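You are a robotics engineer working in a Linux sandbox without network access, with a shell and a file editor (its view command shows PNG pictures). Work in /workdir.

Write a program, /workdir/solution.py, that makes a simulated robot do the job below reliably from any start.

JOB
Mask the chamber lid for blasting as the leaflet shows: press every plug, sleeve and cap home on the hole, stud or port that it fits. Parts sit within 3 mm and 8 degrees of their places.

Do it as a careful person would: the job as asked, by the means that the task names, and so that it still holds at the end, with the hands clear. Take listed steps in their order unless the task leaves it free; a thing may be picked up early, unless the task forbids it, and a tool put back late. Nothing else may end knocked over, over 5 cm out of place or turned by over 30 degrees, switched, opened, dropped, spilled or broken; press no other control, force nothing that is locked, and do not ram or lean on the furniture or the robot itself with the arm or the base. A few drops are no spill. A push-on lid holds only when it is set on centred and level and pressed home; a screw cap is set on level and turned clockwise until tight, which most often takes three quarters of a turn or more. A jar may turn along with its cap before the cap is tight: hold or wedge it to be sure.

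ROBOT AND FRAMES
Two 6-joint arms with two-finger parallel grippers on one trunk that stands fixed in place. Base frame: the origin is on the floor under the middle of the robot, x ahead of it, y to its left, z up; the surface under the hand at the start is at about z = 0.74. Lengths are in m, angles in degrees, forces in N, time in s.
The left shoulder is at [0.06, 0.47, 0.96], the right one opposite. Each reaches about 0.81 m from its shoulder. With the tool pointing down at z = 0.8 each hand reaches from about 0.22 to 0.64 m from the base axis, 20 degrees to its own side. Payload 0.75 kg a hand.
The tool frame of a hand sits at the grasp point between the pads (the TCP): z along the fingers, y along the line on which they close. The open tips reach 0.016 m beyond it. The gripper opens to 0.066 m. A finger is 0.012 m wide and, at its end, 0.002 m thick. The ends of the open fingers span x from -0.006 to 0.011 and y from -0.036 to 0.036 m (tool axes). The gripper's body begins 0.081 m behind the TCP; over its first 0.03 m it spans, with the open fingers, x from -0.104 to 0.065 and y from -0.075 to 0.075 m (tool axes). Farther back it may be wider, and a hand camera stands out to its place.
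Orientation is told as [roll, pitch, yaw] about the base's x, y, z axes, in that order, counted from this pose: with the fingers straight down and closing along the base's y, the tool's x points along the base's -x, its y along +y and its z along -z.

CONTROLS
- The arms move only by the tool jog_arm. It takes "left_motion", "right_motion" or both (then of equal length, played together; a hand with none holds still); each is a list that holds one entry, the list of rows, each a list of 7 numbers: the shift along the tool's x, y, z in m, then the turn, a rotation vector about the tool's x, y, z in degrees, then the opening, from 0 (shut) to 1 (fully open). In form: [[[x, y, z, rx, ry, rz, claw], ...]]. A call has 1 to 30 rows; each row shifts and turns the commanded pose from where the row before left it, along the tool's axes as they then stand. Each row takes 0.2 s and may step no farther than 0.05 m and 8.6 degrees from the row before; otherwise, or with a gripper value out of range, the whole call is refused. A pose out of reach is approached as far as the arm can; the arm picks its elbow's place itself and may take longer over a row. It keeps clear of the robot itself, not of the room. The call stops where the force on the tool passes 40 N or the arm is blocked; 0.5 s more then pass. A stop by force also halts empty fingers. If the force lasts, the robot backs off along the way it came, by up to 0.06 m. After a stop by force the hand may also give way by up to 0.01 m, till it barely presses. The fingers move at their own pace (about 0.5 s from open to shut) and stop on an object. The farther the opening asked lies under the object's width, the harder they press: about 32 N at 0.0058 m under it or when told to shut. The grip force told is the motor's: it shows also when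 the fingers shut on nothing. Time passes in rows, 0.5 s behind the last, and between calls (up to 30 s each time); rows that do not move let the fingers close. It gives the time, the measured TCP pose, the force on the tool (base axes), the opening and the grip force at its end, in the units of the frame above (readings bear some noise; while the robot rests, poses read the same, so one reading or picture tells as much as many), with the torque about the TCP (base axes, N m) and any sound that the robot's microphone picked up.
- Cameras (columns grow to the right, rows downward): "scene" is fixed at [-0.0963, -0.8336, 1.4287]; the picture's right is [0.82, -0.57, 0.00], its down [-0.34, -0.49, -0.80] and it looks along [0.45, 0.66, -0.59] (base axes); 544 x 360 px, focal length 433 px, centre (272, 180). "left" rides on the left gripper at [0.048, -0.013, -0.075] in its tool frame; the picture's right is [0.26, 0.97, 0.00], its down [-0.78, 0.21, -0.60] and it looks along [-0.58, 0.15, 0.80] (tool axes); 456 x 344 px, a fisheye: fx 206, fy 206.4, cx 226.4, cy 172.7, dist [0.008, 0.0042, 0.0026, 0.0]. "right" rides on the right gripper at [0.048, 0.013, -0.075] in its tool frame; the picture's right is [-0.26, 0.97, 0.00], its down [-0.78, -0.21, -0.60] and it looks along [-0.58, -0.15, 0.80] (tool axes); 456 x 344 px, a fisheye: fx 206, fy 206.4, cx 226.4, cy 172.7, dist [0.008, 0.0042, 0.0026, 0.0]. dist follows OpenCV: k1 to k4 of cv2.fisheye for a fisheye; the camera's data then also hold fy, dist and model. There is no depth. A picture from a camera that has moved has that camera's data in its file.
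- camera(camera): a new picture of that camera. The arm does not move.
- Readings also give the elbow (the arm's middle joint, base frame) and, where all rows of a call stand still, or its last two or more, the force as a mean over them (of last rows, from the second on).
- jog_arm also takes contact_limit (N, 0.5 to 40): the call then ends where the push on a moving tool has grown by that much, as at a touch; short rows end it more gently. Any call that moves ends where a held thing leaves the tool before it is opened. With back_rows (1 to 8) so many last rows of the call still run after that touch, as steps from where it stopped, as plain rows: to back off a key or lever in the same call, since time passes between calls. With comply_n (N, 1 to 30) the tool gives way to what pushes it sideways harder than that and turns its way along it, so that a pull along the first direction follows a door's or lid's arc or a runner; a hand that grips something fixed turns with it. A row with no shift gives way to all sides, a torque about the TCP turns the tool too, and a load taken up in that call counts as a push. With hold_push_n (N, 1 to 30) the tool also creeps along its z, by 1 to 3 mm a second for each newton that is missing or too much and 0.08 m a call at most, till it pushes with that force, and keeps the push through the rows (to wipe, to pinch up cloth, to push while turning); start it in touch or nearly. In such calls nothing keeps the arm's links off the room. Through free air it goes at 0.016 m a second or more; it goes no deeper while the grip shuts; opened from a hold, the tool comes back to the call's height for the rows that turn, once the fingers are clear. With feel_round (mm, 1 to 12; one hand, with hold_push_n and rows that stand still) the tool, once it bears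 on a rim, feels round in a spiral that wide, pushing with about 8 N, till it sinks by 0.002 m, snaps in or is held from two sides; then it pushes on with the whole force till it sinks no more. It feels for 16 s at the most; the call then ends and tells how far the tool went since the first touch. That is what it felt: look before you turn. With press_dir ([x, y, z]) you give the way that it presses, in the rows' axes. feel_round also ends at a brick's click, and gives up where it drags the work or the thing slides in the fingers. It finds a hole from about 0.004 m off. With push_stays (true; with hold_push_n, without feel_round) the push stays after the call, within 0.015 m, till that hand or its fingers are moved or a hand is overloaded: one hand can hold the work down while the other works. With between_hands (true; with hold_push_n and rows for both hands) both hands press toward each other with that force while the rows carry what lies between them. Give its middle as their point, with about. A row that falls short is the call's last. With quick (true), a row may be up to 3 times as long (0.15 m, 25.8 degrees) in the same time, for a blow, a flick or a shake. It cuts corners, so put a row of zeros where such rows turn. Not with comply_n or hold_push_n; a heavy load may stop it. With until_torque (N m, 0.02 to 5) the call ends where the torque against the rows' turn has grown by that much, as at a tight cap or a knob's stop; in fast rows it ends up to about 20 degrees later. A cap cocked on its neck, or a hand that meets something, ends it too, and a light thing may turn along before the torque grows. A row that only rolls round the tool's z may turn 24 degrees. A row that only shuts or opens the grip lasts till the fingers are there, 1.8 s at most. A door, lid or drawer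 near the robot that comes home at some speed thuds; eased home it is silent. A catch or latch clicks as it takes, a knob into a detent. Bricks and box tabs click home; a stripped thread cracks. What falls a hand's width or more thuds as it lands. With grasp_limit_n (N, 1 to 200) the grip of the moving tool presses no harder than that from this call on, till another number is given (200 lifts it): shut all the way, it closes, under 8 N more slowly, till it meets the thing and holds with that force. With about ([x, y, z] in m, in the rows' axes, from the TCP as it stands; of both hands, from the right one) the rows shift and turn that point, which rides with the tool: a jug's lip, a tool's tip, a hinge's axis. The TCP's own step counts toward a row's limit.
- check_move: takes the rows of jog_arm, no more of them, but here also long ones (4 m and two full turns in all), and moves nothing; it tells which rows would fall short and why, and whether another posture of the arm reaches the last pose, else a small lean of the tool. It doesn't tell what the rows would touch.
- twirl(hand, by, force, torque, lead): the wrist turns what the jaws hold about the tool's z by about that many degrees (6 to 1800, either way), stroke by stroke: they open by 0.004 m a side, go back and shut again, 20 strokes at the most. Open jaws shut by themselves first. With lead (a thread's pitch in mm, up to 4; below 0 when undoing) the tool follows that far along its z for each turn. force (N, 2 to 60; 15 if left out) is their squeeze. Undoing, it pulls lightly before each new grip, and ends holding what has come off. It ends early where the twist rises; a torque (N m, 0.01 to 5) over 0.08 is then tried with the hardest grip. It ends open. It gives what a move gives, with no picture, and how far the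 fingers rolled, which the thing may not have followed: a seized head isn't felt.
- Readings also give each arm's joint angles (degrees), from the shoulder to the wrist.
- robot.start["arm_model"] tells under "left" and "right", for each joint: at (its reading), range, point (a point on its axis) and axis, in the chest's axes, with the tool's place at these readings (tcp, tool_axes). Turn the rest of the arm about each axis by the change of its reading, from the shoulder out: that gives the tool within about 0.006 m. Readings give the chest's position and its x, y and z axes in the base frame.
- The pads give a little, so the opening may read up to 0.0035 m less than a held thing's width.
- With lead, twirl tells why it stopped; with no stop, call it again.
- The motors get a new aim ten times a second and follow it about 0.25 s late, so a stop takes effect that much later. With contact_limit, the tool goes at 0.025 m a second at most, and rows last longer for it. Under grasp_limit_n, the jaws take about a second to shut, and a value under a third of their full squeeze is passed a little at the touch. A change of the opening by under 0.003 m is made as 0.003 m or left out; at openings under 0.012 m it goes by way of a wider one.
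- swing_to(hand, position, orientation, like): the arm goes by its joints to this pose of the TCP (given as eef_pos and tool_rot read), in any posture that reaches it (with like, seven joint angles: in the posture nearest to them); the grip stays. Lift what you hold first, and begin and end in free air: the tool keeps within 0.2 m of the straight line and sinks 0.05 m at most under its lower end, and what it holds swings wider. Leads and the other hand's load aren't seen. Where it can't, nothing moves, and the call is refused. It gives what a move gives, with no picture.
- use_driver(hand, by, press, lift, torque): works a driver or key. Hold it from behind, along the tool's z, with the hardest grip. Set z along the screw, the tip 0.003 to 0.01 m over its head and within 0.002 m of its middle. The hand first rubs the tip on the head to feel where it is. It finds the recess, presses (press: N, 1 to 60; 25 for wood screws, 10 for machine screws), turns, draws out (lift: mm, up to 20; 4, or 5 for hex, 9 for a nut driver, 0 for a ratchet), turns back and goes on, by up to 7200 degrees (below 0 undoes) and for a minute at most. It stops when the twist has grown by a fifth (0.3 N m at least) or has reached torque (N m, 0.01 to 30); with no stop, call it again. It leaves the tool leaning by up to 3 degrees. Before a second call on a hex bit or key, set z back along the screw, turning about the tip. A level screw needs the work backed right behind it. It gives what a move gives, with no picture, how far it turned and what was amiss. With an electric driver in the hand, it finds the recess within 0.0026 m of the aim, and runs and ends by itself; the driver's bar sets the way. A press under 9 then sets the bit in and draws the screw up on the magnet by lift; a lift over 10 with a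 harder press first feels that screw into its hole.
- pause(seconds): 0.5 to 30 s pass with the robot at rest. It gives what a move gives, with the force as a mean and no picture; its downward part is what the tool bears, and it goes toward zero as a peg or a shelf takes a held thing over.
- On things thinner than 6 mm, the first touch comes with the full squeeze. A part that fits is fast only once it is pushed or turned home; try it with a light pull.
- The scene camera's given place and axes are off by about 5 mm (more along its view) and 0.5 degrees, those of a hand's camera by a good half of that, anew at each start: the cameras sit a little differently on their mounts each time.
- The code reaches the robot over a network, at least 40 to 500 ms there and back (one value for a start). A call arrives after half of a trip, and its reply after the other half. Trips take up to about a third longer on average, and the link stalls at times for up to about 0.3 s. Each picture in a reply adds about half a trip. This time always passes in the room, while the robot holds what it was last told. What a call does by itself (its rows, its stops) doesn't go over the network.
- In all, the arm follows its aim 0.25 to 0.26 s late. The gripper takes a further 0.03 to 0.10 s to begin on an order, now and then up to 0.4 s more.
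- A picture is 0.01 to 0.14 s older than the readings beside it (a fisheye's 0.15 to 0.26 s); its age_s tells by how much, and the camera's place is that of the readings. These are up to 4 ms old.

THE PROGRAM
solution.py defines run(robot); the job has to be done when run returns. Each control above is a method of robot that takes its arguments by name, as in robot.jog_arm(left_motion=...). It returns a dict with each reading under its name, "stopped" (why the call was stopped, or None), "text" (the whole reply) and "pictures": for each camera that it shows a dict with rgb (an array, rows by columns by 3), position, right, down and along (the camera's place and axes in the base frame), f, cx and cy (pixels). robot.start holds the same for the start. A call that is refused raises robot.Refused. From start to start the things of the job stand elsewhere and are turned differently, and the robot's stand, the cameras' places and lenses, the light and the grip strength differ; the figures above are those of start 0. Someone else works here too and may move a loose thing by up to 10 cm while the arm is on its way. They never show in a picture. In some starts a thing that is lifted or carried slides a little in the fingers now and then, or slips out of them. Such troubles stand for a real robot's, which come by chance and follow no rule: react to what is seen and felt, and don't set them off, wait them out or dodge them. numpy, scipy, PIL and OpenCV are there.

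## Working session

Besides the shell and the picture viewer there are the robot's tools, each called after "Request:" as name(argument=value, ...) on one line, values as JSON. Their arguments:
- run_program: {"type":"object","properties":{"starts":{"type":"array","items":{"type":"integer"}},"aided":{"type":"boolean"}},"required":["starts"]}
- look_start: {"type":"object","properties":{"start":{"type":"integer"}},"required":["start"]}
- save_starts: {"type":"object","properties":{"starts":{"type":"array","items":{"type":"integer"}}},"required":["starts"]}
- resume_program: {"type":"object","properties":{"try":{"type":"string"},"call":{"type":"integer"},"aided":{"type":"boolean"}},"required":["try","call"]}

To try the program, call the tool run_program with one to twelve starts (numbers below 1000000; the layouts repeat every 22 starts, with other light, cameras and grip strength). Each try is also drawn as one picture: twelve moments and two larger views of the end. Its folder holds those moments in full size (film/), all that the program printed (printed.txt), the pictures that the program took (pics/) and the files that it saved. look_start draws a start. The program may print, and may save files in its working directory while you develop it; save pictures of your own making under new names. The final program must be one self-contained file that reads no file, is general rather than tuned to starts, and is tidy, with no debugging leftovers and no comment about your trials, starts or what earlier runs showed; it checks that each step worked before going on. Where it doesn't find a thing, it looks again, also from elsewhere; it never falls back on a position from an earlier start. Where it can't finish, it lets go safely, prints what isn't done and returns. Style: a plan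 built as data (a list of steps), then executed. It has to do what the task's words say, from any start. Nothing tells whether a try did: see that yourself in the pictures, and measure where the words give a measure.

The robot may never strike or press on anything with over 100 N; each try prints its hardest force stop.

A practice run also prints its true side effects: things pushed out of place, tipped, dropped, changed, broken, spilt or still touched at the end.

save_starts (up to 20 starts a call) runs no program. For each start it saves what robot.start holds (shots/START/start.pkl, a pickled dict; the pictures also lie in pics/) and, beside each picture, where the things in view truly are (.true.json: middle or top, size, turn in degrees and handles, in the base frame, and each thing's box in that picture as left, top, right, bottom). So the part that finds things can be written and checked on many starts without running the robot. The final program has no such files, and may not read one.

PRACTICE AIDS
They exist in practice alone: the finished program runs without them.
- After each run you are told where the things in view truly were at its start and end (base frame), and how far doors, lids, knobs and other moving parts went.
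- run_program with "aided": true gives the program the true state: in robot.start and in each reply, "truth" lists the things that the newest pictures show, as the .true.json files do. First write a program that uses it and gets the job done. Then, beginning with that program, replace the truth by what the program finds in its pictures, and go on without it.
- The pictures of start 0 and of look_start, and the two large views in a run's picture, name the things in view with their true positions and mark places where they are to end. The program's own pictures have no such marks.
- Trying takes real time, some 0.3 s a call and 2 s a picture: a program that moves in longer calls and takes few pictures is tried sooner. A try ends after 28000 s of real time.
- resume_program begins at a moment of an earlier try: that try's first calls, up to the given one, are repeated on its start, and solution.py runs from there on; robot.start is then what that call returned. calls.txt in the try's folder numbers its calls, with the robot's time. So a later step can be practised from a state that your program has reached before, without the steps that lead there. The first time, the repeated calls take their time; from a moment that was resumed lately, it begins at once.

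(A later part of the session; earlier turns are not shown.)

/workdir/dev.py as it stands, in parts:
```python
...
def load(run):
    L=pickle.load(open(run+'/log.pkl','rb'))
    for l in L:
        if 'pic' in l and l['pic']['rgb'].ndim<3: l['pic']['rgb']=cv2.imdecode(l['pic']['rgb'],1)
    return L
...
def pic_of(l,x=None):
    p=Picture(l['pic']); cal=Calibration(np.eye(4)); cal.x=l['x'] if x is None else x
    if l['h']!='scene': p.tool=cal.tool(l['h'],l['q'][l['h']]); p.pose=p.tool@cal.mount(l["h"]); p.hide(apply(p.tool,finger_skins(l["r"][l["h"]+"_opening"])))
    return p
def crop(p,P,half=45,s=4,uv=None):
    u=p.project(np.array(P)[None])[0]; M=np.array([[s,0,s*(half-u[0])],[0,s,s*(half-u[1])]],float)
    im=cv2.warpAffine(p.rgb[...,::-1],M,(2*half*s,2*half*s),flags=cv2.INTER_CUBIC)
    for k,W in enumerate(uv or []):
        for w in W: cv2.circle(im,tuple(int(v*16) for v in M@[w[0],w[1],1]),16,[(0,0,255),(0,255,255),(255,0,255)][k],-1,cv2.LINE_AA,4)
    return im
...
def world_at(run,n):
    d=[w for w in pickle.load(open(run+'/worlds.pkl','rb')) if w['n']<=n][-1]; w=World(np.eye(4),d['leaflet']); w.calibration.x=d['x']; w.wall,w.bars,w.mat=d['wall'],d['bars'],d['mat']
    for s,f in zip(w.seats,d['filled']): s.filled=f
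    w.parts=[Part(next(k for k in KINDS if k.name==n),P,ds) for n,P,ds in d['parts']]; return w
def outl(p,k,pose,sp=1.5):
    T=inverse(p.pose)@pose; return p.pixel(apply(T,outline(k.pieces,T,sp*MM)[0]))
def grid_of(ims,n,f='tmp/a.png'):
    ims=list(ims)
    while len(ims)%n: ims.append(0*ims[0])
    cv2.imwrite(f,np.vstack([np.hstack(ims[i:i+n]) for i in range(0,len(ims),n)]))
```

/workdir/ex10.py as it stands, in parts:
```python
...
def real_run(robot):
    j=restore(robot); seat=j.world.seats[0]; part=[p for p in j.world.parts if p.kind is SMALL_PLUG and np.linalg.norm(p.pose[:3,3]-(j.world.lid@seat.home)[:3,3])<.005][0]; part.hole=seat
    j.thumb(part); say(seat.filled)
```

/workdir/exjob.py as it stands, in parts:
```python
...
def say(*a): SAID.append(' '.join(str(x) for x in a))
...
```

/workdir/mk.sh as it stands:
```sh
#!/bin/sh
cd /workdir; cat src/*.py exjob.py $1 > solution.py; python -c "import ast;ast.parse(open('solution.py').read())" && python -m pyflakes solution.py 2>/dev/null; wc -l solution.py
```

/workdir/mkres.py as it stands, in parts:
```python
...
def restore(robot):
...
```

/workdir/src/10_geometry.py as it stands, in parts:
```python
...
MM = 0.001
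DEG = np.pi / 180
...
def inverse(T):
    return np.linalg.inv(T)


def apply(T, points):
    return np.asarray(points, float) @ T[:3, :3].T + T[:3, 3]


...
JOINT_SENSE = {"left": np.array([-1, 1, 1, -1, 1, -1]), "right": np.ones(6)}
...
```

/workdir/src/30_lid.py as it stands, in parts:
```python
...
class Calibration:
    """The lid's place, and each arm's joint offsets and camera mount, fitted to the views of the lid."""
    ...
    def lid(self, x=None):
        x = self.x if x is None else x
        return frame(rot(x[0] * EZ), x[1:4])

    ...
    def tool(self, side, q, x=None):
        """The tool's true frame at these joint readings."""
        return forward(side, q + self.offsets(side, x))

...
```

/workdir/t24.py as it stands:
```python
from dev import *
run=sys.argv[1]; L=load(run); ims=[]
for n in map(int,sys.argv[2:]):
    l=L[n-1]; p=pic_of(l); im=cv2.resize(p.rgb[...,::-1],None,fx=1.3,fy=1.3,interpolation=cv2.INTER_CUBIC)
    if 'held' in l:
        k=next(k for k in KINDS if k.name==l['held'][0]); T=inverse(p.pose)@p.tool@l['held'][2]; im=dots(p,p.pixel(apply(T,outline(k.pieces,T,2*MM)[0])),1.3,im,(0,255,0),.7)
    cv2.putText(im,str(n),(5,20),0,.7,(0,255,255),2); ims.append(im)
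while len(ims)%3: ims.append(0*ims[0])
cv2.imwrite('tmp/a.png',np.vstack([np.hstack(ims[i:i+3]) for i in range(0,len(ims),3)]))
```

```bash
cd /workdir && rm -f ex10.py res.py
cat > t36.py <<'E'
# joint-level trace: t36.py RUN a b
from dev import *
L=load(sys.argv[1]); a,b=int(sys.argv[2]),int(sys.argv[3])
cal=Calibration(np.eye(4))
for n,l in enumerate(L[:b]):
    if l['kind']=='cam': cal.x=l['x']; continue
    if n<a: continue
    h=l['h']; r=l['r']; q=np.array(r[h+'_joint angles'])[[0,1,3,4,5,6]]*DEG*JOINT_SENSE[h]
    T=inverse(cal.lid())@cal.tool(h,q)
    print(n+1,l['tag'][:7],h[0],len(l['k'][h+'_motion'][0]) if l['kind']=='jog_arm' else 'sw',np.round(T[:3,3]/MM,1),'q',np.round(q/DEG,1),'q-aim',np.round((q-l['aim'])/DEG,1),'F',np.round(r[h+'_ft_force']).astype(int))
E
python t36.py runs/027_start142 870 912
```

```text
871 line_up r 14 [33.8 34.5 79.3] q [44.5 54.9 44.2 -0.7 56.6  3.7] q-aim [ 0.4  1.9 -1.8 -0.6  1.8  0.3] F [-3 -2  0]
873 line_up r 9 [35.5 35.6 58.9] q [44.3 57.3 43.3 -0.1 55.6  3.3] q-aim [ 0.3  2.  -2.3 -0.2  2.2  0.1] F [-2 -2  1]
875 line_up r 6 [37.  36.8 55.6] q [44.3 57.3 44.2 -0.2 53.8  3.8] q-aim [ 0.2  3.2 -2.  -0.   1.5 -0.3] F [ 6  6 -1]
876 line_up r 4 [37.  36.4 55.5] q [44.3 57.3 44.2 -0.3 53.9  3.2] q-aim [ 0.2  3.4 -2.  -0.2  1.8 -0.2] F [ 3  4 -2]
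877 line_up r 4 [38.  37.7 59.5] q [44.3 57.3 43.5 -0.2 54.3  3.7] q-aim [ 0.2  3.6 -2.7 -0.2  2.2 -0.2] F [ 2  4 -2]
878 line_up r 5 [37.3 36.7 57.8] q [44.3 57.1 44.2 -0.3 53.9  3.7] q-aim [ 0.2  3.4 -2.  -0.2  1.8  0.2] F [ 7  7 -1]
879 line_up r 5 [37.7 37.1 59. ] q [44.3 57.1 44.  -0.3 54.   3.3] q-aim [ 0.1  3.4 -2.2 -0.3  1.9 -0.1] F [ 5  5 -2]
880 line_up r 5 [37.  36.8 58.6] q [44.3 56.8 44.7 -0.2 53.5  3.9] q-aim [ 0.2  3.1 -1.5 -0.2  1.4  0.1] F [ 7  8 -2]
881 line_up r 5 [37.2 36.6 60.1] q [44.3 56.7 44.6 -0.3 53.7  3.5] q-aim [ 0.1  2.  -1.6 -0.2  1.6  0. ] F [2 2 1]
882 enter r 8 [37.9 37.1 51.2] q [44.3 57.5 44.8 -0.4 52.6  3.7] q-aim [ 0.2  1.5 -1.8 -0.3  1.3  0.1] F [-2 -2  2]
883 enter r 3 [37.7 37.3 49.6] q [44.3 57.6 44.9 -0.3 52.4  3.7] q-aim [ 0.1  1.  -2.1 -0.4  0.7 -0.1] F [ 2  2 10]
884 enter r 27 [34.6 35.1 53.9] q [44.4 57.6 43.6 -0.4 55.3  3.9] q-aim [ 0.1  2.1 -1.9 -0.2  2.   0.1] F [-4 -3  1]
885 enter r 27 [35.  34.6 46.4] q [44.4 58.8 42.5 -0.6 55.9  4.3] q-aim [ 0.   2.4 -1.7 -0.3  1.3  0.3] F [5 4 0]
886 enter r 5 [38.  38.  50.3] q [44.3 57.7 44.6 -0.2 52.5  3.7] q-aim [ 0.3  3.3 -2.1 -0.2  1.5  0.2] F [ 6  7 -2]
887 press r 3 [37.4 38.1 50.1] q [44.3 57.7 44.6  0.  52.6  3.5] q-aim [-0.   2.2 -2.4 -0.2  2.  -0.1] F [1 1 0]
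888 press r 3 [37.9 37.6 50.7] q [44.3 57.3 45.4 -0.3 51.8  3.5] q-aim [-0.1  0.2 -2.5 -0.7  0.7 -0.2] F [ 0 -1 13]
889 press r 3 [37.9 37.5 49.8] q [44.3 57.6 44.9 -0.3 52.3  3.3] q-aim [ 0.1  0.1 -3.2 -0.4  1.  -0.3] F [-2 -1 14]
890 press r 27 [36.9 38.4 50.4] q [44.5 58.2 43.4 -0.6 53.9  3.3] q-aim [ 0.1  0.6 -2.8 -0.6  1.5 -0.1] F [-4 -4  9]
891 let_go r 2 [40.  41.4 61.6] q [44.5 58.4 41.  -0.6 55.5  3.2] q-aim [-0.   2.4 -2.5 -0.1  2.3 -0.2] F [-6 -4  0]
892 let_go r 3 [40.  42.6 62. ] q [44.5 58.4 41.  -0.3 55.2  3.2] q-aim [-0.   2.4 -2.5  0.2  2.  -0.2] F [2 2 1]
893 let_go r 9 [ 38.6  41.1 106.6] q [44.5 55.1 39.  -0.2 60.1  3.1] q-aim [-0.2  3.3 -1.8 -0.2  1.9  0. ] F [-1  0 -3]
894 thumb r 6 [36.3 35.6 96.5] q [44.5 50.2 51.6 -1.4 48.7  4.6] q-aim [-0.1  3.4 -2.2  0.3  1.9 -0.6] F [6 7 0]
896 thumb r 9 [38.6 37.1 67.5] q [44.5 53.  51.8 -1.8 45.9  5.2] q-aim [ 0.   1.3 -1.1  0.   1.3 -0.2] F [-1 -2  1]
897 thumb r 3 [38.1 35.6 64.8] q [44.5 53.4 51.3 -2.  46.8  5.5] q-aim [-0.1  1.5 -1.2 -0.3  1.4  0.2] F [-4 -5  1]
898 thumb r 7 [39.1 38.7 60.3] q [44.5 53.9 51.5 -1.5 45.2  4.9] q-aim [ 0.   1.5 -1.8  0.   1.7 -0.3] F [ 0 -1  1]
899 press r 3 [35.6 33.2 41. ] q [44.5 55.1 52.3 -2.1 45.2  5.6] q-aim [ 0.4  1.6 -1.7 -0.6  1.2  0.4] F [-1 -1  2]
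900 thumb r 2 [37.1 34.9 45.2] q [44.5 55.1 51.6 -2.  45.5  5.1] q-aim [-0.   2.2 -0.7  0.   1.1 -0.6] F [-3 -3  0]
901 thumb r 9 [35.2 33.6 85.9] q [44.5 51.2 51.3 -1.6 49.3  4.8] q-aim [-0.2  3.2 -1.6 -0.   1.3 -0.1] F [ 5  6 -1]
902 thumb r 10 [35.7 28.9 96.4] q [ 39.7  44.8  65.9  24.9  33.5 -36.6] q-aim [ 0.3  2.9 -1.5 -1.1  1.5  1. ] F [ 5  4 -1]
904 thumb r 9 [38.2 37.3 70.1] q [ 40.1  48.6  64.1  26.5  31.4 -38.4] q-aim [-0.2  1.4 -0.9 -1.1  1.4  0.8] F [-4 -3  1]
905 thumb r 5 [38.3 34.8 68.1] q [ 39.9  48.6  64.3  26.5  31.7 -38.3] q-aim [ 0.2  2.9 -1.6 -1.3  1.7  1.1] F [ 2  2 -1]
906 thumb r 4 [38.5 35.5 68.8] q [ 39.9  48.6  64.3  26.9  31.5 -38.9] q-aim [-0.   2.9 -1.6 -1.1  1.5  0.7] F [ 6  4 -2]
907 thumb r 4 [38.9 35.6 69.6] q [ 39.9  48.6  64.1  26.6  31.7 -38.4] q-aim [-0.   3.  -1.8 -1.2  1.7  1.1] F [ 4  4 -1]
908 thumb r 5 [38.2 35.  68.9] q [ 39.9  48.4  64.7  27.   31.2 -39.1] q-aim [-0.   2.9 -1.2 -1.   1.2  0.6] F [ 5  4 -2]
909 thumb r 5 [38.9 33.6 68.5] q [ 39.9  48.4  64.6  25.9  31.4 -37.6] q-aim [-0.   1.6 -1.3 -1.7  1.4  1.2] F [-1  0  2]
910 thumb r 4 [38.5 35.1 69.8] q [ 39.9  48.4  64.5  26.8  31.4 -38.6] q-aim [-0.   1.6 -1.4 -1.2  1.4  1. ] F [-1  0  2]
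911 thumb r 9 [38.  35.1 60.7] q [ 39.9  49.2  64.8  27.7  30.5 -39.9] q-aim [-0.   1.2 -1.3 -1.1  1.5  0.8] F [0 1 0]
912 press r 3 [34.  31.1 42.4] q [ 39.9  50.5  65.2  27.3  30.7 -39.6] q-aim [-0.4  1.3 -1.6 -1.2  1.2  1.1] F [2 0 3]
```

```bash
cd /workdir && cat > t37.py <<'E'
# line-up error vs elbow angle
import sys,re,pickle,numpy as np
rows=[]
for run in sys.argv[1:]:
    L=pickle.load(open(run+'/log.pkl','rb')); seat=''
    lines=open(run+'/say.txt').read().split('\n')
    for i,s in enumerate(lines):
        if s.startswith('=='): seat=s
        m=re.match(r'  lined (\d+) \[(.*?)\] tilt (\d+) F \[(.*?)\] lean (\d+)',s)
        if m:
            n=int(m[1]); l=L[n-1]; 
            while l['kind']=='cam': n-=1; l=L[n-1]
            q=np.array(l['r'][l['h']+'_joint angles']); e=eval(m[2])
            ent={'corner':11,'front':11,'stud':22,'slot':9,'port':7.5}; en=[v for k,v in ent.items() if k in seat][0]
            k=0
            while L[n-1-k]['kind']!='cam': k+=1
            rows.append((q[3],np.hypot(*e[:2]),e[2]-en-2,int(m[5]),k))
R=np.array(rows)
for a,b in((0,45),(45,52),(52,60),(60,70),(70,85),(85,100),(100,180)):
    r=R[(R[:,0]>=a)&(R[:,0]<b)]
    if len(r): print(a,b,len(r),'xy med %.1f p90 %.1f max %.1f'%(np.median(r[:,1]),np.percentile(r[:,1],90),r[:,1].max()),'z med %.1f sd %.1f'%(np.median(r[:,2]),r[:,2].std()),'calls %.1f'%r[:,4].mean())
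E
python t37.py runs/02[67]_*; python t35.py runs/02[67]_* | tail -30
```

```text
0 45 7 xy med 1.2 p90 5.3 max 8.1 z med 0.3 sd 4.4 calls 6.0
45 52 5 xy med 0.6 p90 3.6 max 5.3 z med -0.5 sd 0.8 calls 5.0
52 60 14 xy med 0.4 p90 0.6 max 2.8 z med -0.1 sd 1.2 calls 3.5
60 70 17 xy med 0.4 p90 2.2 max 6.2 z med 0.0 sd 1.6 calls 3.6
70 85 57 xy med 0.5 p90 1.3 max 5.0 z med -0.1 sd 1.1 calls 4.2
85 100 44 xy med 0.5 p90 0.9 max 1.9 z med -0.1 sd 0.8 calls 4.1
100 180 18 xy med 0.5 p90 1.1 max 1.3 z med -0.2 sd 0.7 calls 4.2
      027_start134 598 lean 58 [12.9, 12.7, 11.7, 11.4, 10.8] False
      027_start134 619 lean 57 [12.6, 10.6, 9.9, 9.5, 9.5] False
      027_start134 697 lean 59 [8.1, 7.5, 7.3, 7.1, 7.2] False
      027_start134 715 lean 60 [9.4, 8.6, 8.5, 8.3, 8.3] False
      027_start134 732 lean 62 [7.8, 7.8, 7.8, 7.5, 7.5] False
      027_start134 809 lean 16 [6.9, 6.9, 6.6, 6.0, 5.9] False
      027_start134 825 lean 19 [7.0, 7.0, 6.6, 5.0] True
      027_start136 566 lean 61 [9.6, 9.6, 9.2, 7.7, 7.3] True
      027_start142 625 lean 58 [9.2, 7.9, 6.5, 6.3, 6.2] False
      027_start142 645 lean 58 [7.2, 7.1, 7.0, 6.9, 6.9] False
      027_start142 666 lean 57 [7.4, 6.8, 6.9, 6.7, 6.7] False
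      027_start142 741 lean 65 [7.2, 6.8, 6.7, 6.5, 6.4] False
      027_start142 761 lean 63 [7.6, 7.1, 7.0, 6.9, 6.8] False
      027_start142 780 lean 62 [8.1, 7.5, 7.5, 7.3, 7.3] False
      027_start142 837 lean 60 [7.7, 7.0, 6.1, 5.3] True
      027_start143 687 lean 59 [7.6, 7.3, 6.8, 6.1, 5.6] True
      027_start146 479 lean 60 [6.9, 6.8, 6.7, 5.3] True
      027_start150 581 lean 64 [7.0, 6.9, 6.9, 6.8, 6.8] False
      027_start150 596 lean 64 [9.9, 8.0, 7.2, 7.0, 7.0] False
      027_start150 617 lean 63 [7.4, 7.1, 6.9, 6.8, 6.8] False
      027_start150 718 lean 60 [9.3, 7.7, 7.1, 6.9, 6.8] False
      027_start150 740 lean 55 [9.5, 9.3, 7.6, 7.3, 7.5] False
      027_start150 762 lean 56 [9.7, 8.7, 7.8, 7.7, 7.8] False
      027_start150 851 lean 27 [9.7, 10.7, 7.8, 5.7] True
      027_start151 604 lean 40 [7.2, 7.2, 6.9, 6.8, 6.8] False
      027_start151 622 lean 44 [6.8, 6.6, 6.4, 5.0] True
## yellow
  lean 0-20 n 7 direct 1 in 7 snap-in-grip 5 lidfit 7
  lean 20-40 n 7 direct 3 in 7 snap-in-grip 4 lidfit 7
      027_start136 689 lean 15 [7.2, 4.8, 1.8] True
```

```bash
cd /workdir && awk '/== left upright/{f=1} f' runs/027_start150/say.txt | grep -v "bear" | cut -c1-150 | head -90
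```

```text
== left upright port 881 t 2267.7
 route 881 [-3.6, -420.4] 3.2 ['r b-25 l24 w57>seat'] 0s
  refit 884 0.99 [0.1, 0.6, -0.1] -4
  refit 886 0.97 [-0.2, -0.1, 0.3] 0
  took 891 45.9
  held 892 1.00 tip [0.4, 0.0, -0.7] turn [0.6, -1.8, -0.3]
  held 894 1.00 tip [0.0, -0.1, 0.2] turn [-0.1, 0.3, 0.1]
  held 896 0.71 tip [-0.0, -0.1, 0.2] turn [-0.1, 0.4, 0.1]
  lined 903 [8.1, -0.2, 20.6] tilt 1 F [8, 1, 0] lean 24 lid [-0.3, -0.2, -0.2]
  enter 908 True [0.0, 0.3, 1.4] tilt 4 F [6, 2, 7]
  press 912 NO SNAP [0.1, 0.3, 1.1] tilt 5 F [-1, 0, 13]
  thumb 914
   REACH 915 thumb right hand out of reach, approached as far as the arm can: row 1 (row 1: joint 2 at its end (1 is at the shoulder); short by 0.012 
  !! TROUBLE 916 thumb the hand did not get there
  recover 916
  thumb 917
  press 933 NO SNAP top [9.3, 0.4, -16.2] F [-3, -3, 22]
   STOPPED 935 thumb stopped in row 5 (right hand): the force on the tool passed its limit at 40 N (the readings are from after the stop); the command
 fetch 936 red [37.7, 35.8]
  !! TROUBLE 938 fetch a wide cap is not as it was seen
  recover 938
  review 938
   now [0, 0, 0, 0, 2, 2]
 route 940 [-156.5, 15.3] 3.8 ['r b-30 l29 w57>seat'] 0s
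  refit 942 0.98 [0.0, 1.8, -0.5] 1
  refit 944 0.97 [-0.1, -0.2, 0.1] 2
  took 947 45.9
  held 948 0.98 tip [0.2, 0.1, -0.8] turn [0.1, 0.4, -0.0]
  held 950 0.99 tip [-0.2, -0.1, 0.4] turn [-0.0, -0.2, 0.0]
  held 952 0.69 tip [-0.1, -0.1, 0.5] turn [-0.2, -0.4, 0.1]
  lined 956 [0.1, -0.3, 9.4] tilt 0 F [-1, 1, -1] lean 30 lid [-0.1, -0.1, -0.1]
  enter 958 True [-0.7, 0.1, 2.0] tilt 0 F [1, 1, 2]
  press 962 NO SNAP [-0.7, -0.1, 1.3] tilt 0 F [2, 1, 11]
  thumb 965
  press 974 SNAP top [-0.6, 0.8, 1.1] F [-3, 2, 23]
== right upright port 976 t 2491.4
 route 976 [115.5, 64.8] inf [] 1s
 fetch 976 red [115.5, 64.8]
  refit 978 0.84 [0.6, -0.5, -1.0] 1
  rough inf None False
  best_rake 3.4 left [-0.1, 44.7, -0.1]
  rake 978
   drag 985 ([-1.7, -4.5, 6.9], array([-3.7,  3. ,  5.2])) > [-11.2, -10.1, -0.3] [ 3.6 -3.2  0.2]
  review 986
   now [0, 0, 0, 0, 1, 2]
 route 988 [112.6, 56.4] inf [] 1s
 fetch 988 red [112.6, 56.4]
  refit 990 0.87 [0.3, 0.1, -0.4] -1
  rough inf None False
  best_rake 4.5 left [17.2, 41.6, 0.0]
  rake 990
   drag 995 ([-0.0, -2.0, 3.9], array([-6.9,  3.3,  3.7])) > [-5.3, -3.3, -1.4] [ 2.6 -1.2 -2.6]
  review 996
   now [0, 0, 0, 0, 1, 2]
  !! TROUBLE 998 rake a wide cap did not budge
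  recover 998
 route 998 [115.5, 56.0] inf [] 1s
 fetch 998 red [115.5, 56.0]
  refit 1000 0.82 [0.3, 0.0, -0.1] -2
  rough inf None False
  best_rake 4.4 left [1.0, 44.6, 0.6]
  rake 1000
   drag 1005 ([0.3, -0.6, 7.2], array([-6.5,  7.8,  7.6])) > [-3.6, -0.8, -3.0] [ 2.2 -0.5 -1.9]
  review 1006
   now [0, 0, 0, 0, 1, 2]
 route 1008 [118.5, 63.9] inf [] 1s
 fetch 1008 red [118.5, 63.9]
LATE
END 1009 t 2603.2 cpu 209 unfilled ['right upright port', 'left slanted port', 'right slanted port']
```

```bash
cd /workdir && python t36.py runs/027_start150 894 936 | cut -c1-150; sed -n '/lined 903/,/fetch 936/p' runs/027_start150/say.txt | grep bear | cut -c1-100; python t24.py runs/027_start150 896 $(python - <<'E'
import pickle
L=pickle.load(open('runs/027_start150/log.pkl','rb'))
print(*[n+1 for n,l in enumerate(L) if l['kind']=='cam' and 912<n<941])
E
)
```

```text
895 line_up r 9 [40.9 38.  59.9] q [44.9 60.9 35.9 -1.8 60.   5.9] q-aim [-0.2  3.1 -4.3  0.1  2.7  0.1] F [ 0 -1  0]
897 line_up r 6 [41.7 38.5 56.5] q [44.9 60.3 38.  -1.9 57.6  5.9] q-aim [-0.2  3.9 -2.8 -0.   1.4 -0.1] F [ 8  8 -2]
898 line_up r 4 [42.4 39.1 61.3] q [44.9 60.3 37.1 -1.9 58.4  6.2] q-aim [-0.1  4.1 -3.7 -0.   2.2  0.3] F [ 7  7 -1]
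899 line_up r 6 [43.6 40.  63.4] q [44.9 60.3 36.8 -2.  58.3  5.6] q-aim [-0.1  4.1 -4.  -0.1  2.1  0.2] F [ 4  5 -1]
900 line_up r 7 [42.  38.4 58.1] q [44.9 60.3 37.7 -2.  57.9  6.3] q-aim [-0.1  4.1 -3.1 -0.1  1.7  0.3] F [ 8  8 -1]
901 line_up r 5 [42.3 39.5 60.4] q [44.9 60.3 37.3 -1.8 58.1  5.4] q-aim [-0.1  4.1 -3.5 -0.   1.9  0.1] F [ 7  8 -1]
902 line_up r 6 [42.  39.6 61.8] q [44.9 60.3 37.  -1.7 58.5  5.8] q-aim [-0.1  4.1 -3.8  0.1  2.3 -0.1] F [ 0  0 -1]
903 line_up r 6 [43.  39.8 63.7] q [44.9 60.3 36.7 -1.9 58.6  6. ] q-aim [-0.1  4.1 -4.1 -0.1  2.4  0. ] F [6 6 0]
904 enter r 9 [41.3 38.6 52.2] q [44.9 60.6 38.2 -1.8 57.2  6. ] q-aim [-0.1  3.9 -3.   0.   1.9  0. ] F [ 0  0 -1]
905 enter r 3 [39.5 37.6 51.4] q [44.9 60.6 38.2 -1.6 57.8  6.1] q-aim [-0.2  3.  -3.5  0.1  2.3  0.1] F [-4 -4  0]
906 enter r 27 [41.1 37.7 55.7] q [44.8 61.8 34.8 -1.5 60.7  6. ] q-aim [-0.1  3.4 -4.   0.1  2.2  0.2] F [3 3 0]
907 enter r 27 [39.6 36.2 50. ] q [44.7 63.7 31.7 -1.1 63.6  5.8] q-aim [-0.1  3.7 -3.8  0.3  2.2  0.1] F [5 5 3]
908 enter r 27 [38.  36.1 44.1] q [44.8 66.1 27.7 -1.1 66.7  6. ] q-aim [-0.1  3.3 -5.1 -0.1  2.8  0.5] F [3 5 7]
909 press r 3 [37.9 36.5 44.3] q [44.8 65.8 28.3 -1.  66.2  5.5] q-aim [-0.6  3.  -4.4 -0.3  2.7 -0.1] F [1 0 9]
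910 press r 3 [38.1 36.2 44.6] q [44.8 66.2 27.4 -1.1 66.9  5.7] q-aim [-0.2  2.8 -5.5 -0.1  3.3 -0. ] F [-8 -8  7]
911 press r 3 [37.5 35.7 44. ] q [44.8 65.9 28.1 -1.1 66.6  5.8] q-aim [-0.3  1.1 -5.9 -0.2  1.8  0.1] F [ 0 -2 14]
912 press r 27 [38.1 36.6 44.2] q [44.8 68.5 22.7 -1.  70.1  5.5] q-aim [ 0.1  2.7 -6.6  0.1  3.5 -0.1] F [-1  0 13]
913 let_go r 2 [38.4 36.7 47.1] q [44.8 71.9 15.2 -1.  74.8  5.4] q-aim [ 0.1  5.7 -7.5  0.   5.4  0.2] F [-7 -7 -2]
914 let_go r 3 [41.1 39.9 50.6] q [44.8 72.  14.6 -0.9 74.   5. ] q-aim [ 0.1  5.8 -8.1  0.1  4.6 -0.2] F [-2 -1  0]
915 thumb r 9 [42.2 39.4 49.6] q [44.7 69.9 19.1 -0.9 71.2  5. ] q-aim [ -1.   23.2 -35.2   2.7  25.6  -1.7] F [4 5 1]
916 thumb r sw [43.7 40.8 56.2] q [44.7 69.9 18.  -0.9 71.6  5. ] q-aim [ 0.1  2.3 -1.1  0.   1.1  0.3] F [4 3 2]
917 recover r 9 [40.4 38.5 84.9] q [44.7 69.4 13.4 -0.7 77.1  4.9] q-aim [ 0.   1.4  1.5  0.2 -0.3  0.4] F [-1  0 -1]
918 thumb r 30 [22.6 32.  89.5] q [  50.9   45.6   66.1  -32.8   36.6 -127.8] q-aim [-0.3  2.4 -0.2  0.4  0.6  1.1] F [ 4  6 -1]
919 thumb r 2 [22. 32. 89.] q [  50.9   45.5   66.4  -32.8   36.3 -128.7] q-aim [-0.3  2.3  0.1  0.4  0.3  0.2] F [ 4  7 -2]
921 thumb r 9 [31.9 32.4 64.8] q [  50.2   49.1   64.5  -34.1   34.6 -127.1] q-aim [ 0.3  0.6  0.9  0.4  0.2 -0.1] F [-5 -5  1]
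922 thumb r 5 [29.3 34.1 63.2] q [  50.6   49.3   64.4  -34.6   35.  -126.6] q-aim [-0.2  0.6  0.9 -0.2  0.   0.4] F [-2 -3  1]
923 thumb r 4 [31.7 31.9 62.8] q [  50.2   49.3   64.4  -34.    34.8 -127.6] q-aim [ 0.   0.4  1.   0.3 -0.1 -0.2] F [-1 -1  1]
924 thumb r 4 [29.5 32.7 58.2] q [  50.5   49.8   64.2  -34.3   35.2 -126.9] q-aim [-0.3  0.7  0.9  0.2  0.2  0.1] F [-4 -6  1]
925 thumb r 7 [30.5 33.7 56. ] q [  50.4   49.9   64.8  -35.2   33.7 -125.9] q-aim [ 0.2 -0.   0.1  0.1 -0.1  0.1] F [-2 -1  9]
926 press r 3 [30.5 33.7 56. ] q [  50.4   49.9   64.8  -35.2   33.7 -125.9] q-aim [-0.2 -0.2 -0.1 -0.2 -0.2 -0. ] F [-2 -3  8]
927 press r 3 [30.5 34.2 56.4] q [  50.4   49.9   64.7  -35.    33.7 -125.8] q-aim [ 0.3 -1.2 -0.9 -0.6 -0.7  0. ] F [-1  0 16]
928 press r 3 [30.7 33.5 55.5] q [  50.4   50.    64.7  -35.3   33.8 -125.2] q-aim [ 0.1 -1.8 -1.3 -1.3 -0.9  0.7] F [-1  1 17]
929 press r 3 [30.8 33.  55. ] q [  50.3   50.    64.7  -34.8   33.8 -125.9] q-aim [-0.5 -2.7 -1.9 -1.5 -1.1 -0.1] F [-1 -2 25]
930 press r 3 [29.9 33.5 54.8] q [  50.4   50.    64.7  -34.8   33.9 -125.7] q-aim [ 0.  -3.1 -2.2 -1.6 -1.3  0.2] F [-2 -2 26]
931 press r 27 [29.1 33.  53.3] q [  50.3   49.9   65.1  -34.3   33.5 -125.4] q-aim [-0.  -1.7 -1.4 -1.2 -1.2  0.4] F [ 3  3 18]
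932 press r 3 [28.9 33.  53.2] q [  50.3   49.9   65.1  -34.2   33.5 -125.2] q-aim [ 0.2 -3.1 -2.  -1.7 -1.4  0.5] F [ 0  0 25]
933 press r 3 [20.9 30.  33.7] q [  50.6   51.2   65.5  -33.    34.2 -125.8] q-aim [ 0.3 -2.8 -2.2 -1.1 -1.   0. ] F [ 2  4 22]
934 thumb r 3 [21.  30.3 34.8] q [  50.6   51.    65.8  -33.3   33.8 -125.5] q-aim [ 0.1  1.6  0.6 -0.1 -0.1  0.4] F [ 0 -1  0]
935 thumb r 9 [20.4 29.8 34.2] q [  50.4   50.7   66.5  -32.7   32.9 -126.4] q-aim [-0.8  6.9 -1.1 -1.2 -3.5  1.6] F [ 4  2 -3]
936 thumb r sw [20.7 29.7 33.7] q [  50.4   50.8   66.4  -32.8   33.  -126.3] q-aim [0.1 1.9 0.2 0.1 0.4 0.2] F [2 5 1]
    bear 905 6 0.0 [3.6, 0.1, 8.5] tilt 0 F [-6, -1, 1]
    bear 906 5 1.5 [4.2, -0.5, 12.0] tilt 1 F [4, 1, 0]
    bear 907 6 2.5 [1.5, -1.0, 6.3] tilt 2 F [7, 1, 3]
    bear 908 11 1.2 [0.0, 0.3, 1.4] tilt 4 F [6, 2, 7]
    bear 909 9 0.0 [0.1, 0.4, 1.3] tilt 4 F [1, 0, 9]
    bear 910 13 0.0 [0.0, 0.2, 1.4] tilt 4 F [-11, -1, 7]
    bear 911 16 0.0 [-0.6, 0.1, 0.9] tilt 4 F [-1, -1, 14]
    bear 912 14 1.0 [0.1, 0.3, 1.1] tilt 5 F [-1, 0, 13]
    bear 926 10 0.0 [-0.1, -0.0, -0.0] [-2, -3, 8]
    bear 927 16 0.0 [0.1, 0.0, -0.1] [-1, 0, 16]
    bear 928 21 0.0 [-0.0, -0.1, -0.2] [-1, 1, 17]
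    bear 929 25 0.0 [-0.2, -0.2, -0.3] [-1, -2, 25]
    bear 930 28 0.0 [-0.3, -0.2, -0.3] [-2, -2, 26]
    bear 931 22 1.0 [-0.8, 0.0, -0.8] [3, 3, 18]
    bear 932 30 0.0 [-0.0, -0.1, -0.2] [0, 0, 25]
    bear 933 33 0.0 [-8.4, -3.5, -20.1] [2, 4, 22]
```

View /workdir/tmp/a.png

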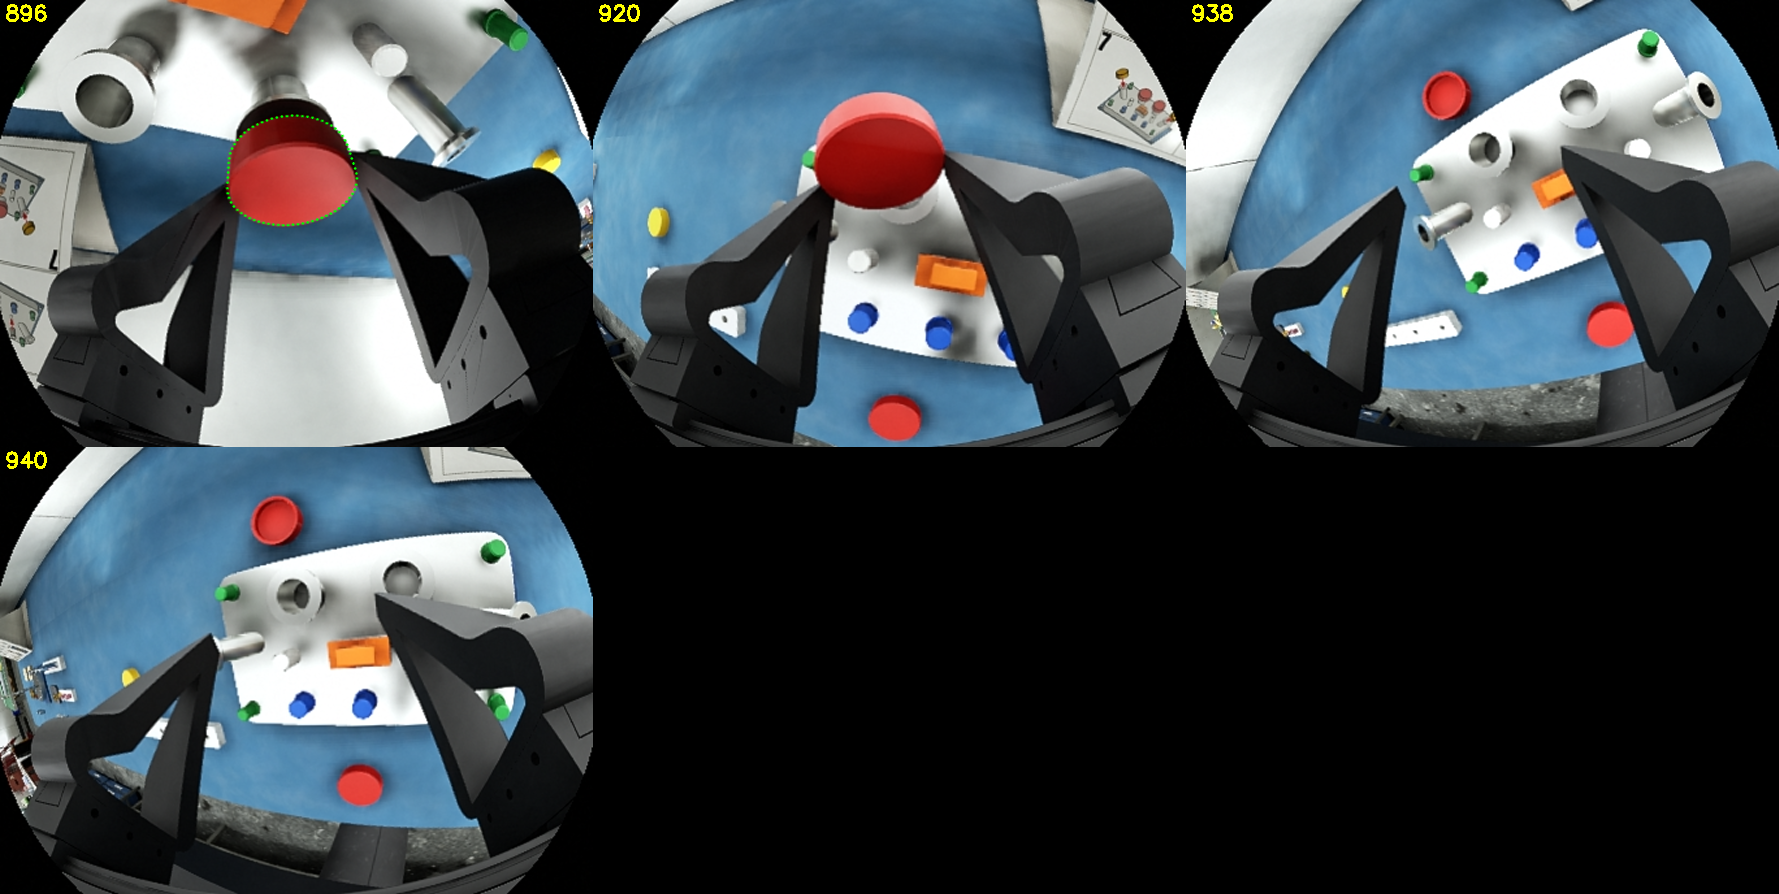

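```bash
cd /workdir && for r in 027_start146 027_start151 027_start143 027_start133; do echo "#### $r"; awk '/== slot/{f=1} /== left upright/{f=0} f' runs/$r/say.txt | grep -vE "refit|review|now|recover|put_" | cut -c1-125 | tail -42; done
```

```text
#### 027_start146
== slot 446 t 1125.5
 route 446 [-175.0, -335.5] 9.0 ['r b-80 l25 w49>bench', 'r b-60 l46 w49>seat'] 1s
  took 454 24.7
  held 455 0.99 tip [0.6, 0.1, -1.4] turn [0.0, -1.3, -0.1]
 route 461 [-1.8, -267.6] 4.5 ['r b-60 l46 w49>seat'] 0s
  took 468 25.0
  held 469 0.90 tip [0.5, -0.5, -0.1] turn [0.7, -0.7, -1.2]
  held 471 0.75 tip [0.0, 0.2, -0.9] turn [-0.2, -2.7, 0.2]
  held 473 0.81 tip [-0.0, 0.2, -0.9] turn [-0.0, -2.7, -0.1]
  lined 479 [0.3, 0.5, 11.8] tilt 2 F [1, 2, -1] lean 60 lid [0.1, -0.0, -0.1]
    bear 481 6 0.0 [0.2, 0.4, 6.9] tilt 1 F [1, 0, 5]
    bear 482 5 1.5 [0.1, -0.1, 6.8] tilt 1 F [4, 1, 2]
    bear 483 6 2.5 [0.1, -0.1, 6.7] tilt 2 F [2, 1, 4]
    bear 484 11 1.2 [-0.0, 0.2, 5.3] tilt 3 F [5, 4, 7]
  enter 485 True [0.1, 0.2, 5.3] tilt 1 F [-2, -4, 5]
    bear 486 9 0.0 [0.2, 0.1, 5.3] tilt 1 F [-1, -4, 9]
    bear 487 13 0.0 [0.2, 0.1, 5.1] tilt 1 F [0, 3, 11]
    bear 488 16 0.0 [0.2, 0.0, 2.8] tilt 1 F [2, 1, 15]
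    bear 489 14 1.0 [-0.3, 0.2, 0.7] tilt 2 F [5, 4, 9]
  press 489 SNAP [-0.3, 0.2, 0.7] tilt 2 F [5, 4, 9]
#### 027_start151
== slot 555 t 1277.8
 route 555 [-179.9, -108.2] inf [] 1s
 fetch 555 orange [-179.9, -108.2]
  rough 1.4 right lean 0 slope 0 open 53
  took 568 42.7
 route 576 [-169.0, -117.7] 9.7 ['r b-80 l23 w49>bench', 'r b-60 l46 w49>seat'] 1s
  !! TROUBLE 585 take the jaws missed a slot plug
 route 588 [-192.4, -106.1] 3.1 ['r b-40 l19 w49>seat'] 0s
  took 596 24.7
  held 597 0.92 tip [0.3, 0.0, -0.9] turn [-0.2, 0.3, 0.2]
  held 599 0.89 tip [-0.0, -0.1, -0.2] turn [0.1, -0.8, -0.1]
  held 601 0.88 tip [-0.3, -0.1, 0.0] turn [0.3, -1.6, -0.3]
  lined 604 [-0.0, 0.2, 10.6] tilt 0 F [0, 0, 0] lean 40 lid [0.1, 0.1, 0.2]
    bear 606 6 0.0 [1.1, 0.6, 7.2] tilt 0 F [0, -2, 6]
    bear 607 5 1.5 [1.2, 0.2, 7.2] tilt 0 F [4, 4, 2]
    bear 608 6 2.5 [1.3, -0.1, 6.9] tilt 1 F [4, 3, 4]
    bear 609 11 1.2 [1.1, -0.1, 6.8] tilt 1 F [3, 0, 7]
    bear 610 6 3.5 [1.1, 0.0, 6.8] tilt 2 F [2, 0, 3]
  enter 611 False [1.6, 1.3, 13.0] tilt 2 F [2, 4, -2]
  held 614 1.00 tip [0.9, -0.0, -0.6] turn [-0.0, 3.9, -0.0]
  held 616 0.88 tip [0.2, -0.0, -0.7] turn [0.0, -1.0, 0.0]
  held 618 0.86 tip [-0.6, -0.1, 0.6] turn [0.5, -2.3, -0.5]
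  lined 622 [-0.5, -0.1, 11.0] tilt 0 F [0, 0, -1] lean 44 lid [0.1, 0.1, 0.4]
    bear 624 6 0.0 [0.1, -0.4, 6.8] tilt 0 F [-2, -4, 7]
    bear 625 5 1.5 [0.2, -0.1, 6.6] tilt 0 F [1, 1, 4]
    bear 626 6 2.5 [0.2, 0.0, 6.4] tilt 0 F [4, 5, 7]
    bear 627 11 1.2 [0.1, -0.0, 5.0] tilt 1 F [1, -2, 7]
  enter 628 True [0.2, 0.2, 4.8] tilt 0 F [-7, -9, 8]
    bear 629 9 0.0 [0.3, 0.1, 4.8] tilt 0 F [-1, -1, 11]
    bear 630 13 0.0 [0.1, -0.0, 4.8] tilt 0 F [0, 1, 11]
    bear 631 16 0.0 [0.2, 0.0, 4.7] tilt 0 F [1, -1, 16]
    bear 632 14 1.0 [0.1, 0.0, 4.5] tilt 1 F [1, 1, 13]
  press 632 NO SNAP [0.1, 0.0, 4.5] tilt 1 F [1, 1, 13]
  thumb 635
    bear 642 10 0.0 [0.5, 0.1, -0.2] [3, 2, 10]
    bear 643 16 0.0 [0.3, -0.0, -0.2] [-2, -1, 13]
    bear 644 21 0.0 [0.2, -0.1, -0.2] [4, 4, 19]
    bear 645 25 0.0 [-0.7, -1.3, -4.0] [-4, -4, 21]
  press 645 SNAP top [1.5, 0.6, 0.3] F [-4, -4, 21]
#### 027_start143
== slot 639 t 1816.1
 route 639 [-141.8, 47.5] inf [] 1s
 fetch 639 orange [-141.8, 47.5]
  rough 1.0 left lean 0 slope 0 open 53
  took 648 43.0
 route 656 [-149.5, 78.3] 9.5 ['l b-80 l25 w49>bench', 'l b-60 l46 w49>seat'] 1s
  took 664 25.5
  held 665 0.87 tip [6.1, -4.9, 3.6] turn [2.3, -4.6, -13.2]
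 route 671 [-10.1, 320.7] 4.5 ['l b-60 l46 w49>seat'] 0s
  took 680 24.8
  held 681 0.94 tip [0.2, 0.1, -0.3] turn [-0.2, -0.7, 0.3]
  held 684 0.78 tip [0.5, -0.1, -1.0] turn [0.1, 0.5, -0.1]
  held 686 0.83 tip [0.3, -0.1, -1.0] turn [0.1, -0.7, -0.1]
  lined 687 [-0.5, -0.0, 10.7] tilt 0 F [0, 2, 1] lean 59 lid [0.0, -0.0, 0.0]
    bear 689 6 0.0 [-0.1, -0.6, 7.6] tilt 0 F [-1, 2, 7]
    bear 690 5 1.5 [0.0, 0.4, 7.3] tilt 0 F [1, 1, 3]
    bear 691 6 2.5 [0.1, 0.3, 6.8] tilt 0 F [0, -1, 5]
    bear 692 11 1.2 [0.0, 0.4, 6.1] tilt 1 F [2, 1, 9]
    bear 693 6 3.5 [0.0, -0.1, 5.6] tilt 0 F [0, 2, 4]
  enter 694 True [0.3, -0.3, 5.4] tilt 1 F [-7, 4, 9]
    bear 695 9 0.0 [0.1, -0.1, 5.5] tilt 1 F [-2, 1, 11]
    bear 696 13 0.0 [0.2, 0.0, 5.5] tilt 1 F [0, 2, 11]
    bear 697 16 0.0 [0.2, 0.2, 5.4] tilt 1 F [3, -3, 14]
    bear 698 14 1.0 [0.2, 0.1, 5.2] tilt 1 F [-2, 1, 14]
  press 698 NO SNAP [0.2, 0.1, 5.2] tilt 1 F [-2, 1, 14]
  thumb 701
    bear 710 10 0.0 [0.1, -0.1, 0.0] [-1, 3, 10]
    bear 711 16 0.0 [0.6, 0.0, -0.3] [2, -4, 16]
    bear 712 21 0.0 [0.1, -0.0, 0.0] [-3, 4, 19]
    bear 713 25 0.0 [-1.7, 1.3, -3.5] [0, 1, 21]
  press 713 SNAP top [0.9, 0.6, 1.9] F [0, -1, 21]
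#### 027_start133
== slot 493 t 1255.3
 route 493 [-164.3, -367.6] 9.0 ['r b-80 l26 w49>bench', 'r b-60 l46 w49>seat'] 1s
  took 500 25.1
  held 501 0.98 tip [0.7, 0.3, -1.4] turn [0.0, -1.4, -0.1]
 route 508 [-50.7, -417.4] 4.6 ['r b-60 l46 w49>seat'] 0s
  took 522 24.9
  held 523 0.77 tip [0.9, -0.4, 2.0] turn [0.7, -1.1, -1.2]
  held 526 0.78 tip [0.3, 0.1, -1.3] turn [-0.1, -1.4, 0.1]
  held 528 0.85 tip [0.1, 0.0, -1.0] turn [-0.1, -1.4, 0.1]
  lined 533 [0.4, -0.6, 11.3] tilt 0 F [0, 0, -1] lean 59 lid [0.3, 0.1, 0.1]
    bear 535 6 0.0 [1.0, -0.5, 7.1] tilt 0 F [-1, 0, 6]
    bear 536 5 1.5 [0.7, -0.5, 7.0] tilt 1 F [5, 5, 1]
    bear 537 6 2.5 [0.6, -0.5, 6.3] tilt 1 F [4, 3, 1]
    bear 538 11 1.2 [0.6, -0.5, 5.4] tilt 1 F [5, 5, 7]
  enter 539 True [0.7, -0.3, 4.8] tilt 0 F [-4, -4, 6]
    bear 540 9 0.0 [0.6, -0.4, 5.0] tilt 0 F [0, 1, 8]
    bear 541 13 0.0 [0.7, -0.6, 4.5] tilt 1 F [-1, -2, 14]
    bear 542 16 0.0 [0.8, -0.7, 4.3] tilt 1 F [1, 3, 14]
    bear 543 14 1.0 [0.9, -0.6, 4.1] tilt 1 F [1, 1, 12]
  press 543 NO SNAP [0.9, -0.6, 4.1] tilt 1 F [1, 1, 12]
  thumb 546
    bear 551 10 0.0 [0.6, 0.0, -0.2] [0, -1, 10]
    bear 552 16 0.0 [-0.1, -0.0, 0.2] [0, 1, 12]
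    bear 553 21 0.0 [-0.3, -1.9, -4.0] [3, 2, 18]
  press 553 SNAP top [1.7, 0.9, 1.9] F [3, 2, 18]
```

```bash
cd /workdir && grep -h -B4 "jaws missed" runs/02[67]_*/say.txt | cut -c1-120; grep -H "jaws missed" runs/02[67]_*/say.txt | cut -c1-120;  python t36.py runs/027_start151 576 586 | cut -c1-150; sed -n '/== slot/,/== left up/p' runs/027_start134/say.txt | grep -E "route|took|refit|TROU|fetch|rough" | cut -c1-120 | head -40
```

```text
== slot 481 t 1162.4
 route 481 [-126.9, 77.4] 9.1 ['r b-85 l18 w25>bench', 'r b60 l46 w25>seat'] 1s
  refit 483 0.96 [0.5, 0.4, 0.6] 0
  refit 485 0.97 [0.0, 0.1, 0.0] 0
  !! TROUBLE 494 take the jaws missed a slot plug
--
 route 497 [-125.6, 80.4] 10.5 ['r b85 l20 w25>bench', 'r b60 l46 w25>seat'] 1s
  refit 500 0.96 [-0.8, 0.0, 0.2] 0
  refit 502 0.91 [0.3, -0.1, 0.3] 0
   STOPPED 510 take stopped in row 2 (right hand): the force on the tool passed its limit at 40 N (the readings are from
  !! TROUBLE 512 take the jaws missed a slot plug
--
   now [0, 0, 0, 1, 2, 2]
 route 533 [-170.2, 118.2] 7.9 ['r b65 l40 w25>seat'] 1s
  refit 536 0.98 [-0.2, -0.4, -0.8] -1
  refit 538 0.85 [0.3, 0.0, 0.5] 1
  !! TROUBLE 547 take the jaws missed a slot plug
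--
== slot 553 t 1409.3
 route 553 [34.3, -210.1] 5.9 ['r b60 l44 w49>seat'] 0s
  refit 556 0.94 [-0.2, -0.0, 1.7] 1
  refit 558 0.83 [-0.0, -0.1, 0.0] 0
  !! TROUBLE 561 take the jaws missed a slot plug
--
   now [0, 0, 0, 1, 2, 2]
 route 576 [-169.0, -117.7] 9.7 ['r b-80 l23 w49>bench', 'r b-60 l46 w49>seat'] 1s
  refit 579 0.94 [-0.0, -0.9, 1.3] -1
  refit 581 0.95 [-0.1, -0.0, 0.3] 0
  !! TROUBLE 585 take the jaws missed a slot plug
runs/026_start113/say.txt:  !! TROUBLE 494 take the jaws missed a slot plug
runs/026_start113/say.txt:  !! TROUBLE 512 take the jaws missed a slot plug
runs/026_start113/say.txt:  !! TROUBLE 547 take the jaws missed a slot plug
runs/027_start150/say.txt:  !! TROUBLE 561 take the jaws missed a slot plug
runs/027_start151/say.txt:  !! TROUBLE 585 take the jaws missed a slot plug
577 take r 30 [-155.5 -121.9   23.2] q [45.2 39.5 83.5 16.2 69.1 18.3] q-aim [  2.8  -2.6   3.4  -5.6  -2.8 -23.8] F [-3 -4  2]
578 take r 9 [-151.4 -121.1   15.4] q [42.6 42.7 80.7 21.7 72.1 42.4] q-aim [ 0.2  0.6  0.6 -0.1  0.2  0.3] F [-3 -3  1]
580 take r 9 [-155.8 -120.7   -9.6] q [42.9 45.  81.9 22.5 68.6 41.5] q-aim [-0.4  0.7 -0.2 -0.   0.3  0.2] F [0 0 0]
582 take r 6 [-153.9 -120.   -17. ] q [42.9 46.  81.5 22.4 67.7 41.1] q-aim [ 0.1  0.5  0.3 -0.1  0.4  0.3] F [-4 -2  2]
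583 take r 3 [-154.3 -120.7  -17.7] q [42.9 46.1 81.5 22.3 67.8 41.5] q-aim [-0.2  1.1 -0.2  0.   0.3  0.6] F [ 3  2 -1]
584 take r 3 [-154.4 -121.1  -17.7] q [42.9 46.1 81.5 22.2 67.9 41.5] q-aim [-0.2  1.1 -0.2 -0.1  0.4  0.6] F [0 1 0]
585 take r 3 [-155.1 -121.8  -18.5] q [42.9 46.1 81.7 22.2 67.8 41. ] q-aim [-0.2  1.1  0.  -0.1  0.3  0.1] F [ 0 -1  0]
586 recover r 9 [-151.8 -123.5   16.1] q [42.5 42.3 81.3 21.5 71.9 42.6] q-aim [ 0.2  1.9  0.7  0.  -0.   0.4] F [ 0  0 -3]
 route 557 [-98.7, -90.8] inf [] 1s
 fetch 557 orange [-98.7, -90.8]
  refit 559 0.93 [-0.1, 1.0, -1.0] 0
  rough 1.1 right lean 0 slope 0 open 53
  refit 561 0.96 [-0.1, 0.3, 1.5] 0
  refit 563 0.93 [-0.0, 0.0, 0.6] 0
  took 566 42.9
 route 574 [-1.8, -220.2] 5.7 ['r b60 l45 w49>seat'] 0s
  refit 577 1.0 [-1.1, 0.3, 0.5] -1
  refit 579 0.93 [0.6, -0.4, 0.5] 0
  took 584 36.5
  !! TROUBLE 635 line_up the hand did not get down to the slot
 route 645 [-1.5, -212.8] 9.0 ['r b-80 l25 w49>bench', 'r b-60 l46 w49>seat'] 1s
 fetch 645 orange [-1.5, -212.8]
  refit 647 0.89 [-0.4, -0.2, -0.3] 0
  rough 1.0 right lean 0 slope 0 open 53
  refit 649 0.86 [-0.1, -0.0, 1.7] 0
  refit 651 0.89 [0.2, 0.1, -0.1] 0
  took 654 42.9
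 route 662 [1.9, -218.1] 9.1 ['r b-80 l24 w49>bench', 'r b-60 l46 w49>seat'] 1s
  refit 665 0.96 [-0.8, -0.1, 0.6] 0
  refit 667 0.97 [0.2, -0.1, 0.8] 0
  took 674 25.0
 route 682 [39.9, -309.5] 4.5 ['r b-60 l46 w49>seat'] 0s
  refit 684 0.84 [0.4, -1.0, -0.9] 0
  refit 686 0.84 [0.0, 0.0, 0.3] 0
  took 689 25.0
  !! TROUBLE 743 insert the slot plug does not go in at the slot
 route 751 [-1.6, -219.4] 9.3 ['r b-80 l25 w49>bench', 'r b55 l50 w49>seat'] 1s
  refit 753 0.95 [-0.2, 0.4, 0.4] 0
  refit 755 0.95 [0.1, -0.2, 0.3] 0
  took 758 25.0
 route 765 [-159.4, 21.2] 4.7 ['r b55 l51 w49>seat'] 0s
  refit 768 0.98 [-0.1, 0.1, 1.0] 0
  refit 770 0.77 [-0.1, 0.1, -0.1] 0
  took 774 25.0
  !! TROUBLE 781 line_up the hand did not get down to the slot
 route 790 [4.4, -226.7] 2.5 ['r b-15 l44 w49>seat'] 0s
  refit 793 0.98 [-1.1, 0.7, 1.2] 0
  refit 795 0.96 [0.0, -0.1, 0.4] 0
```

```bash
cd /workdir && cat > t38.py <<'E'
# crops round the pads with world part outlines: t38.py RUN:n ...
from dev import *
ims=[]
for a in sys.argv[1:]:
    run,ns=a.split(':'); run='runs/'+run; L=load(run)
    for n in map(int,ns.split(',')):
        l=L[n-1]
        while l['kind']!='cam': n+=1; l=L[n-1]
        p=pic_of(l); w=world_at(run,n); c=apply(p.tool,[0.004,0,0.02])
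        uv=[outl(p,q.kind,q.pose) for q in w.parts if np.linalg.norm(q.middle-c)<.06]
        im=crop(p,c,100,2,[np.vstack(uv)] if uv else None); cv2.putText(im,str(n),(5,20),0,.7,(0,255,255),2); ims.append(im)
grid_of(ims,4)
E
python t38.py 027_start151:579,581,587 027_start150:556,558,563 027_start134:577,579,585
```

```text
(no output)
```

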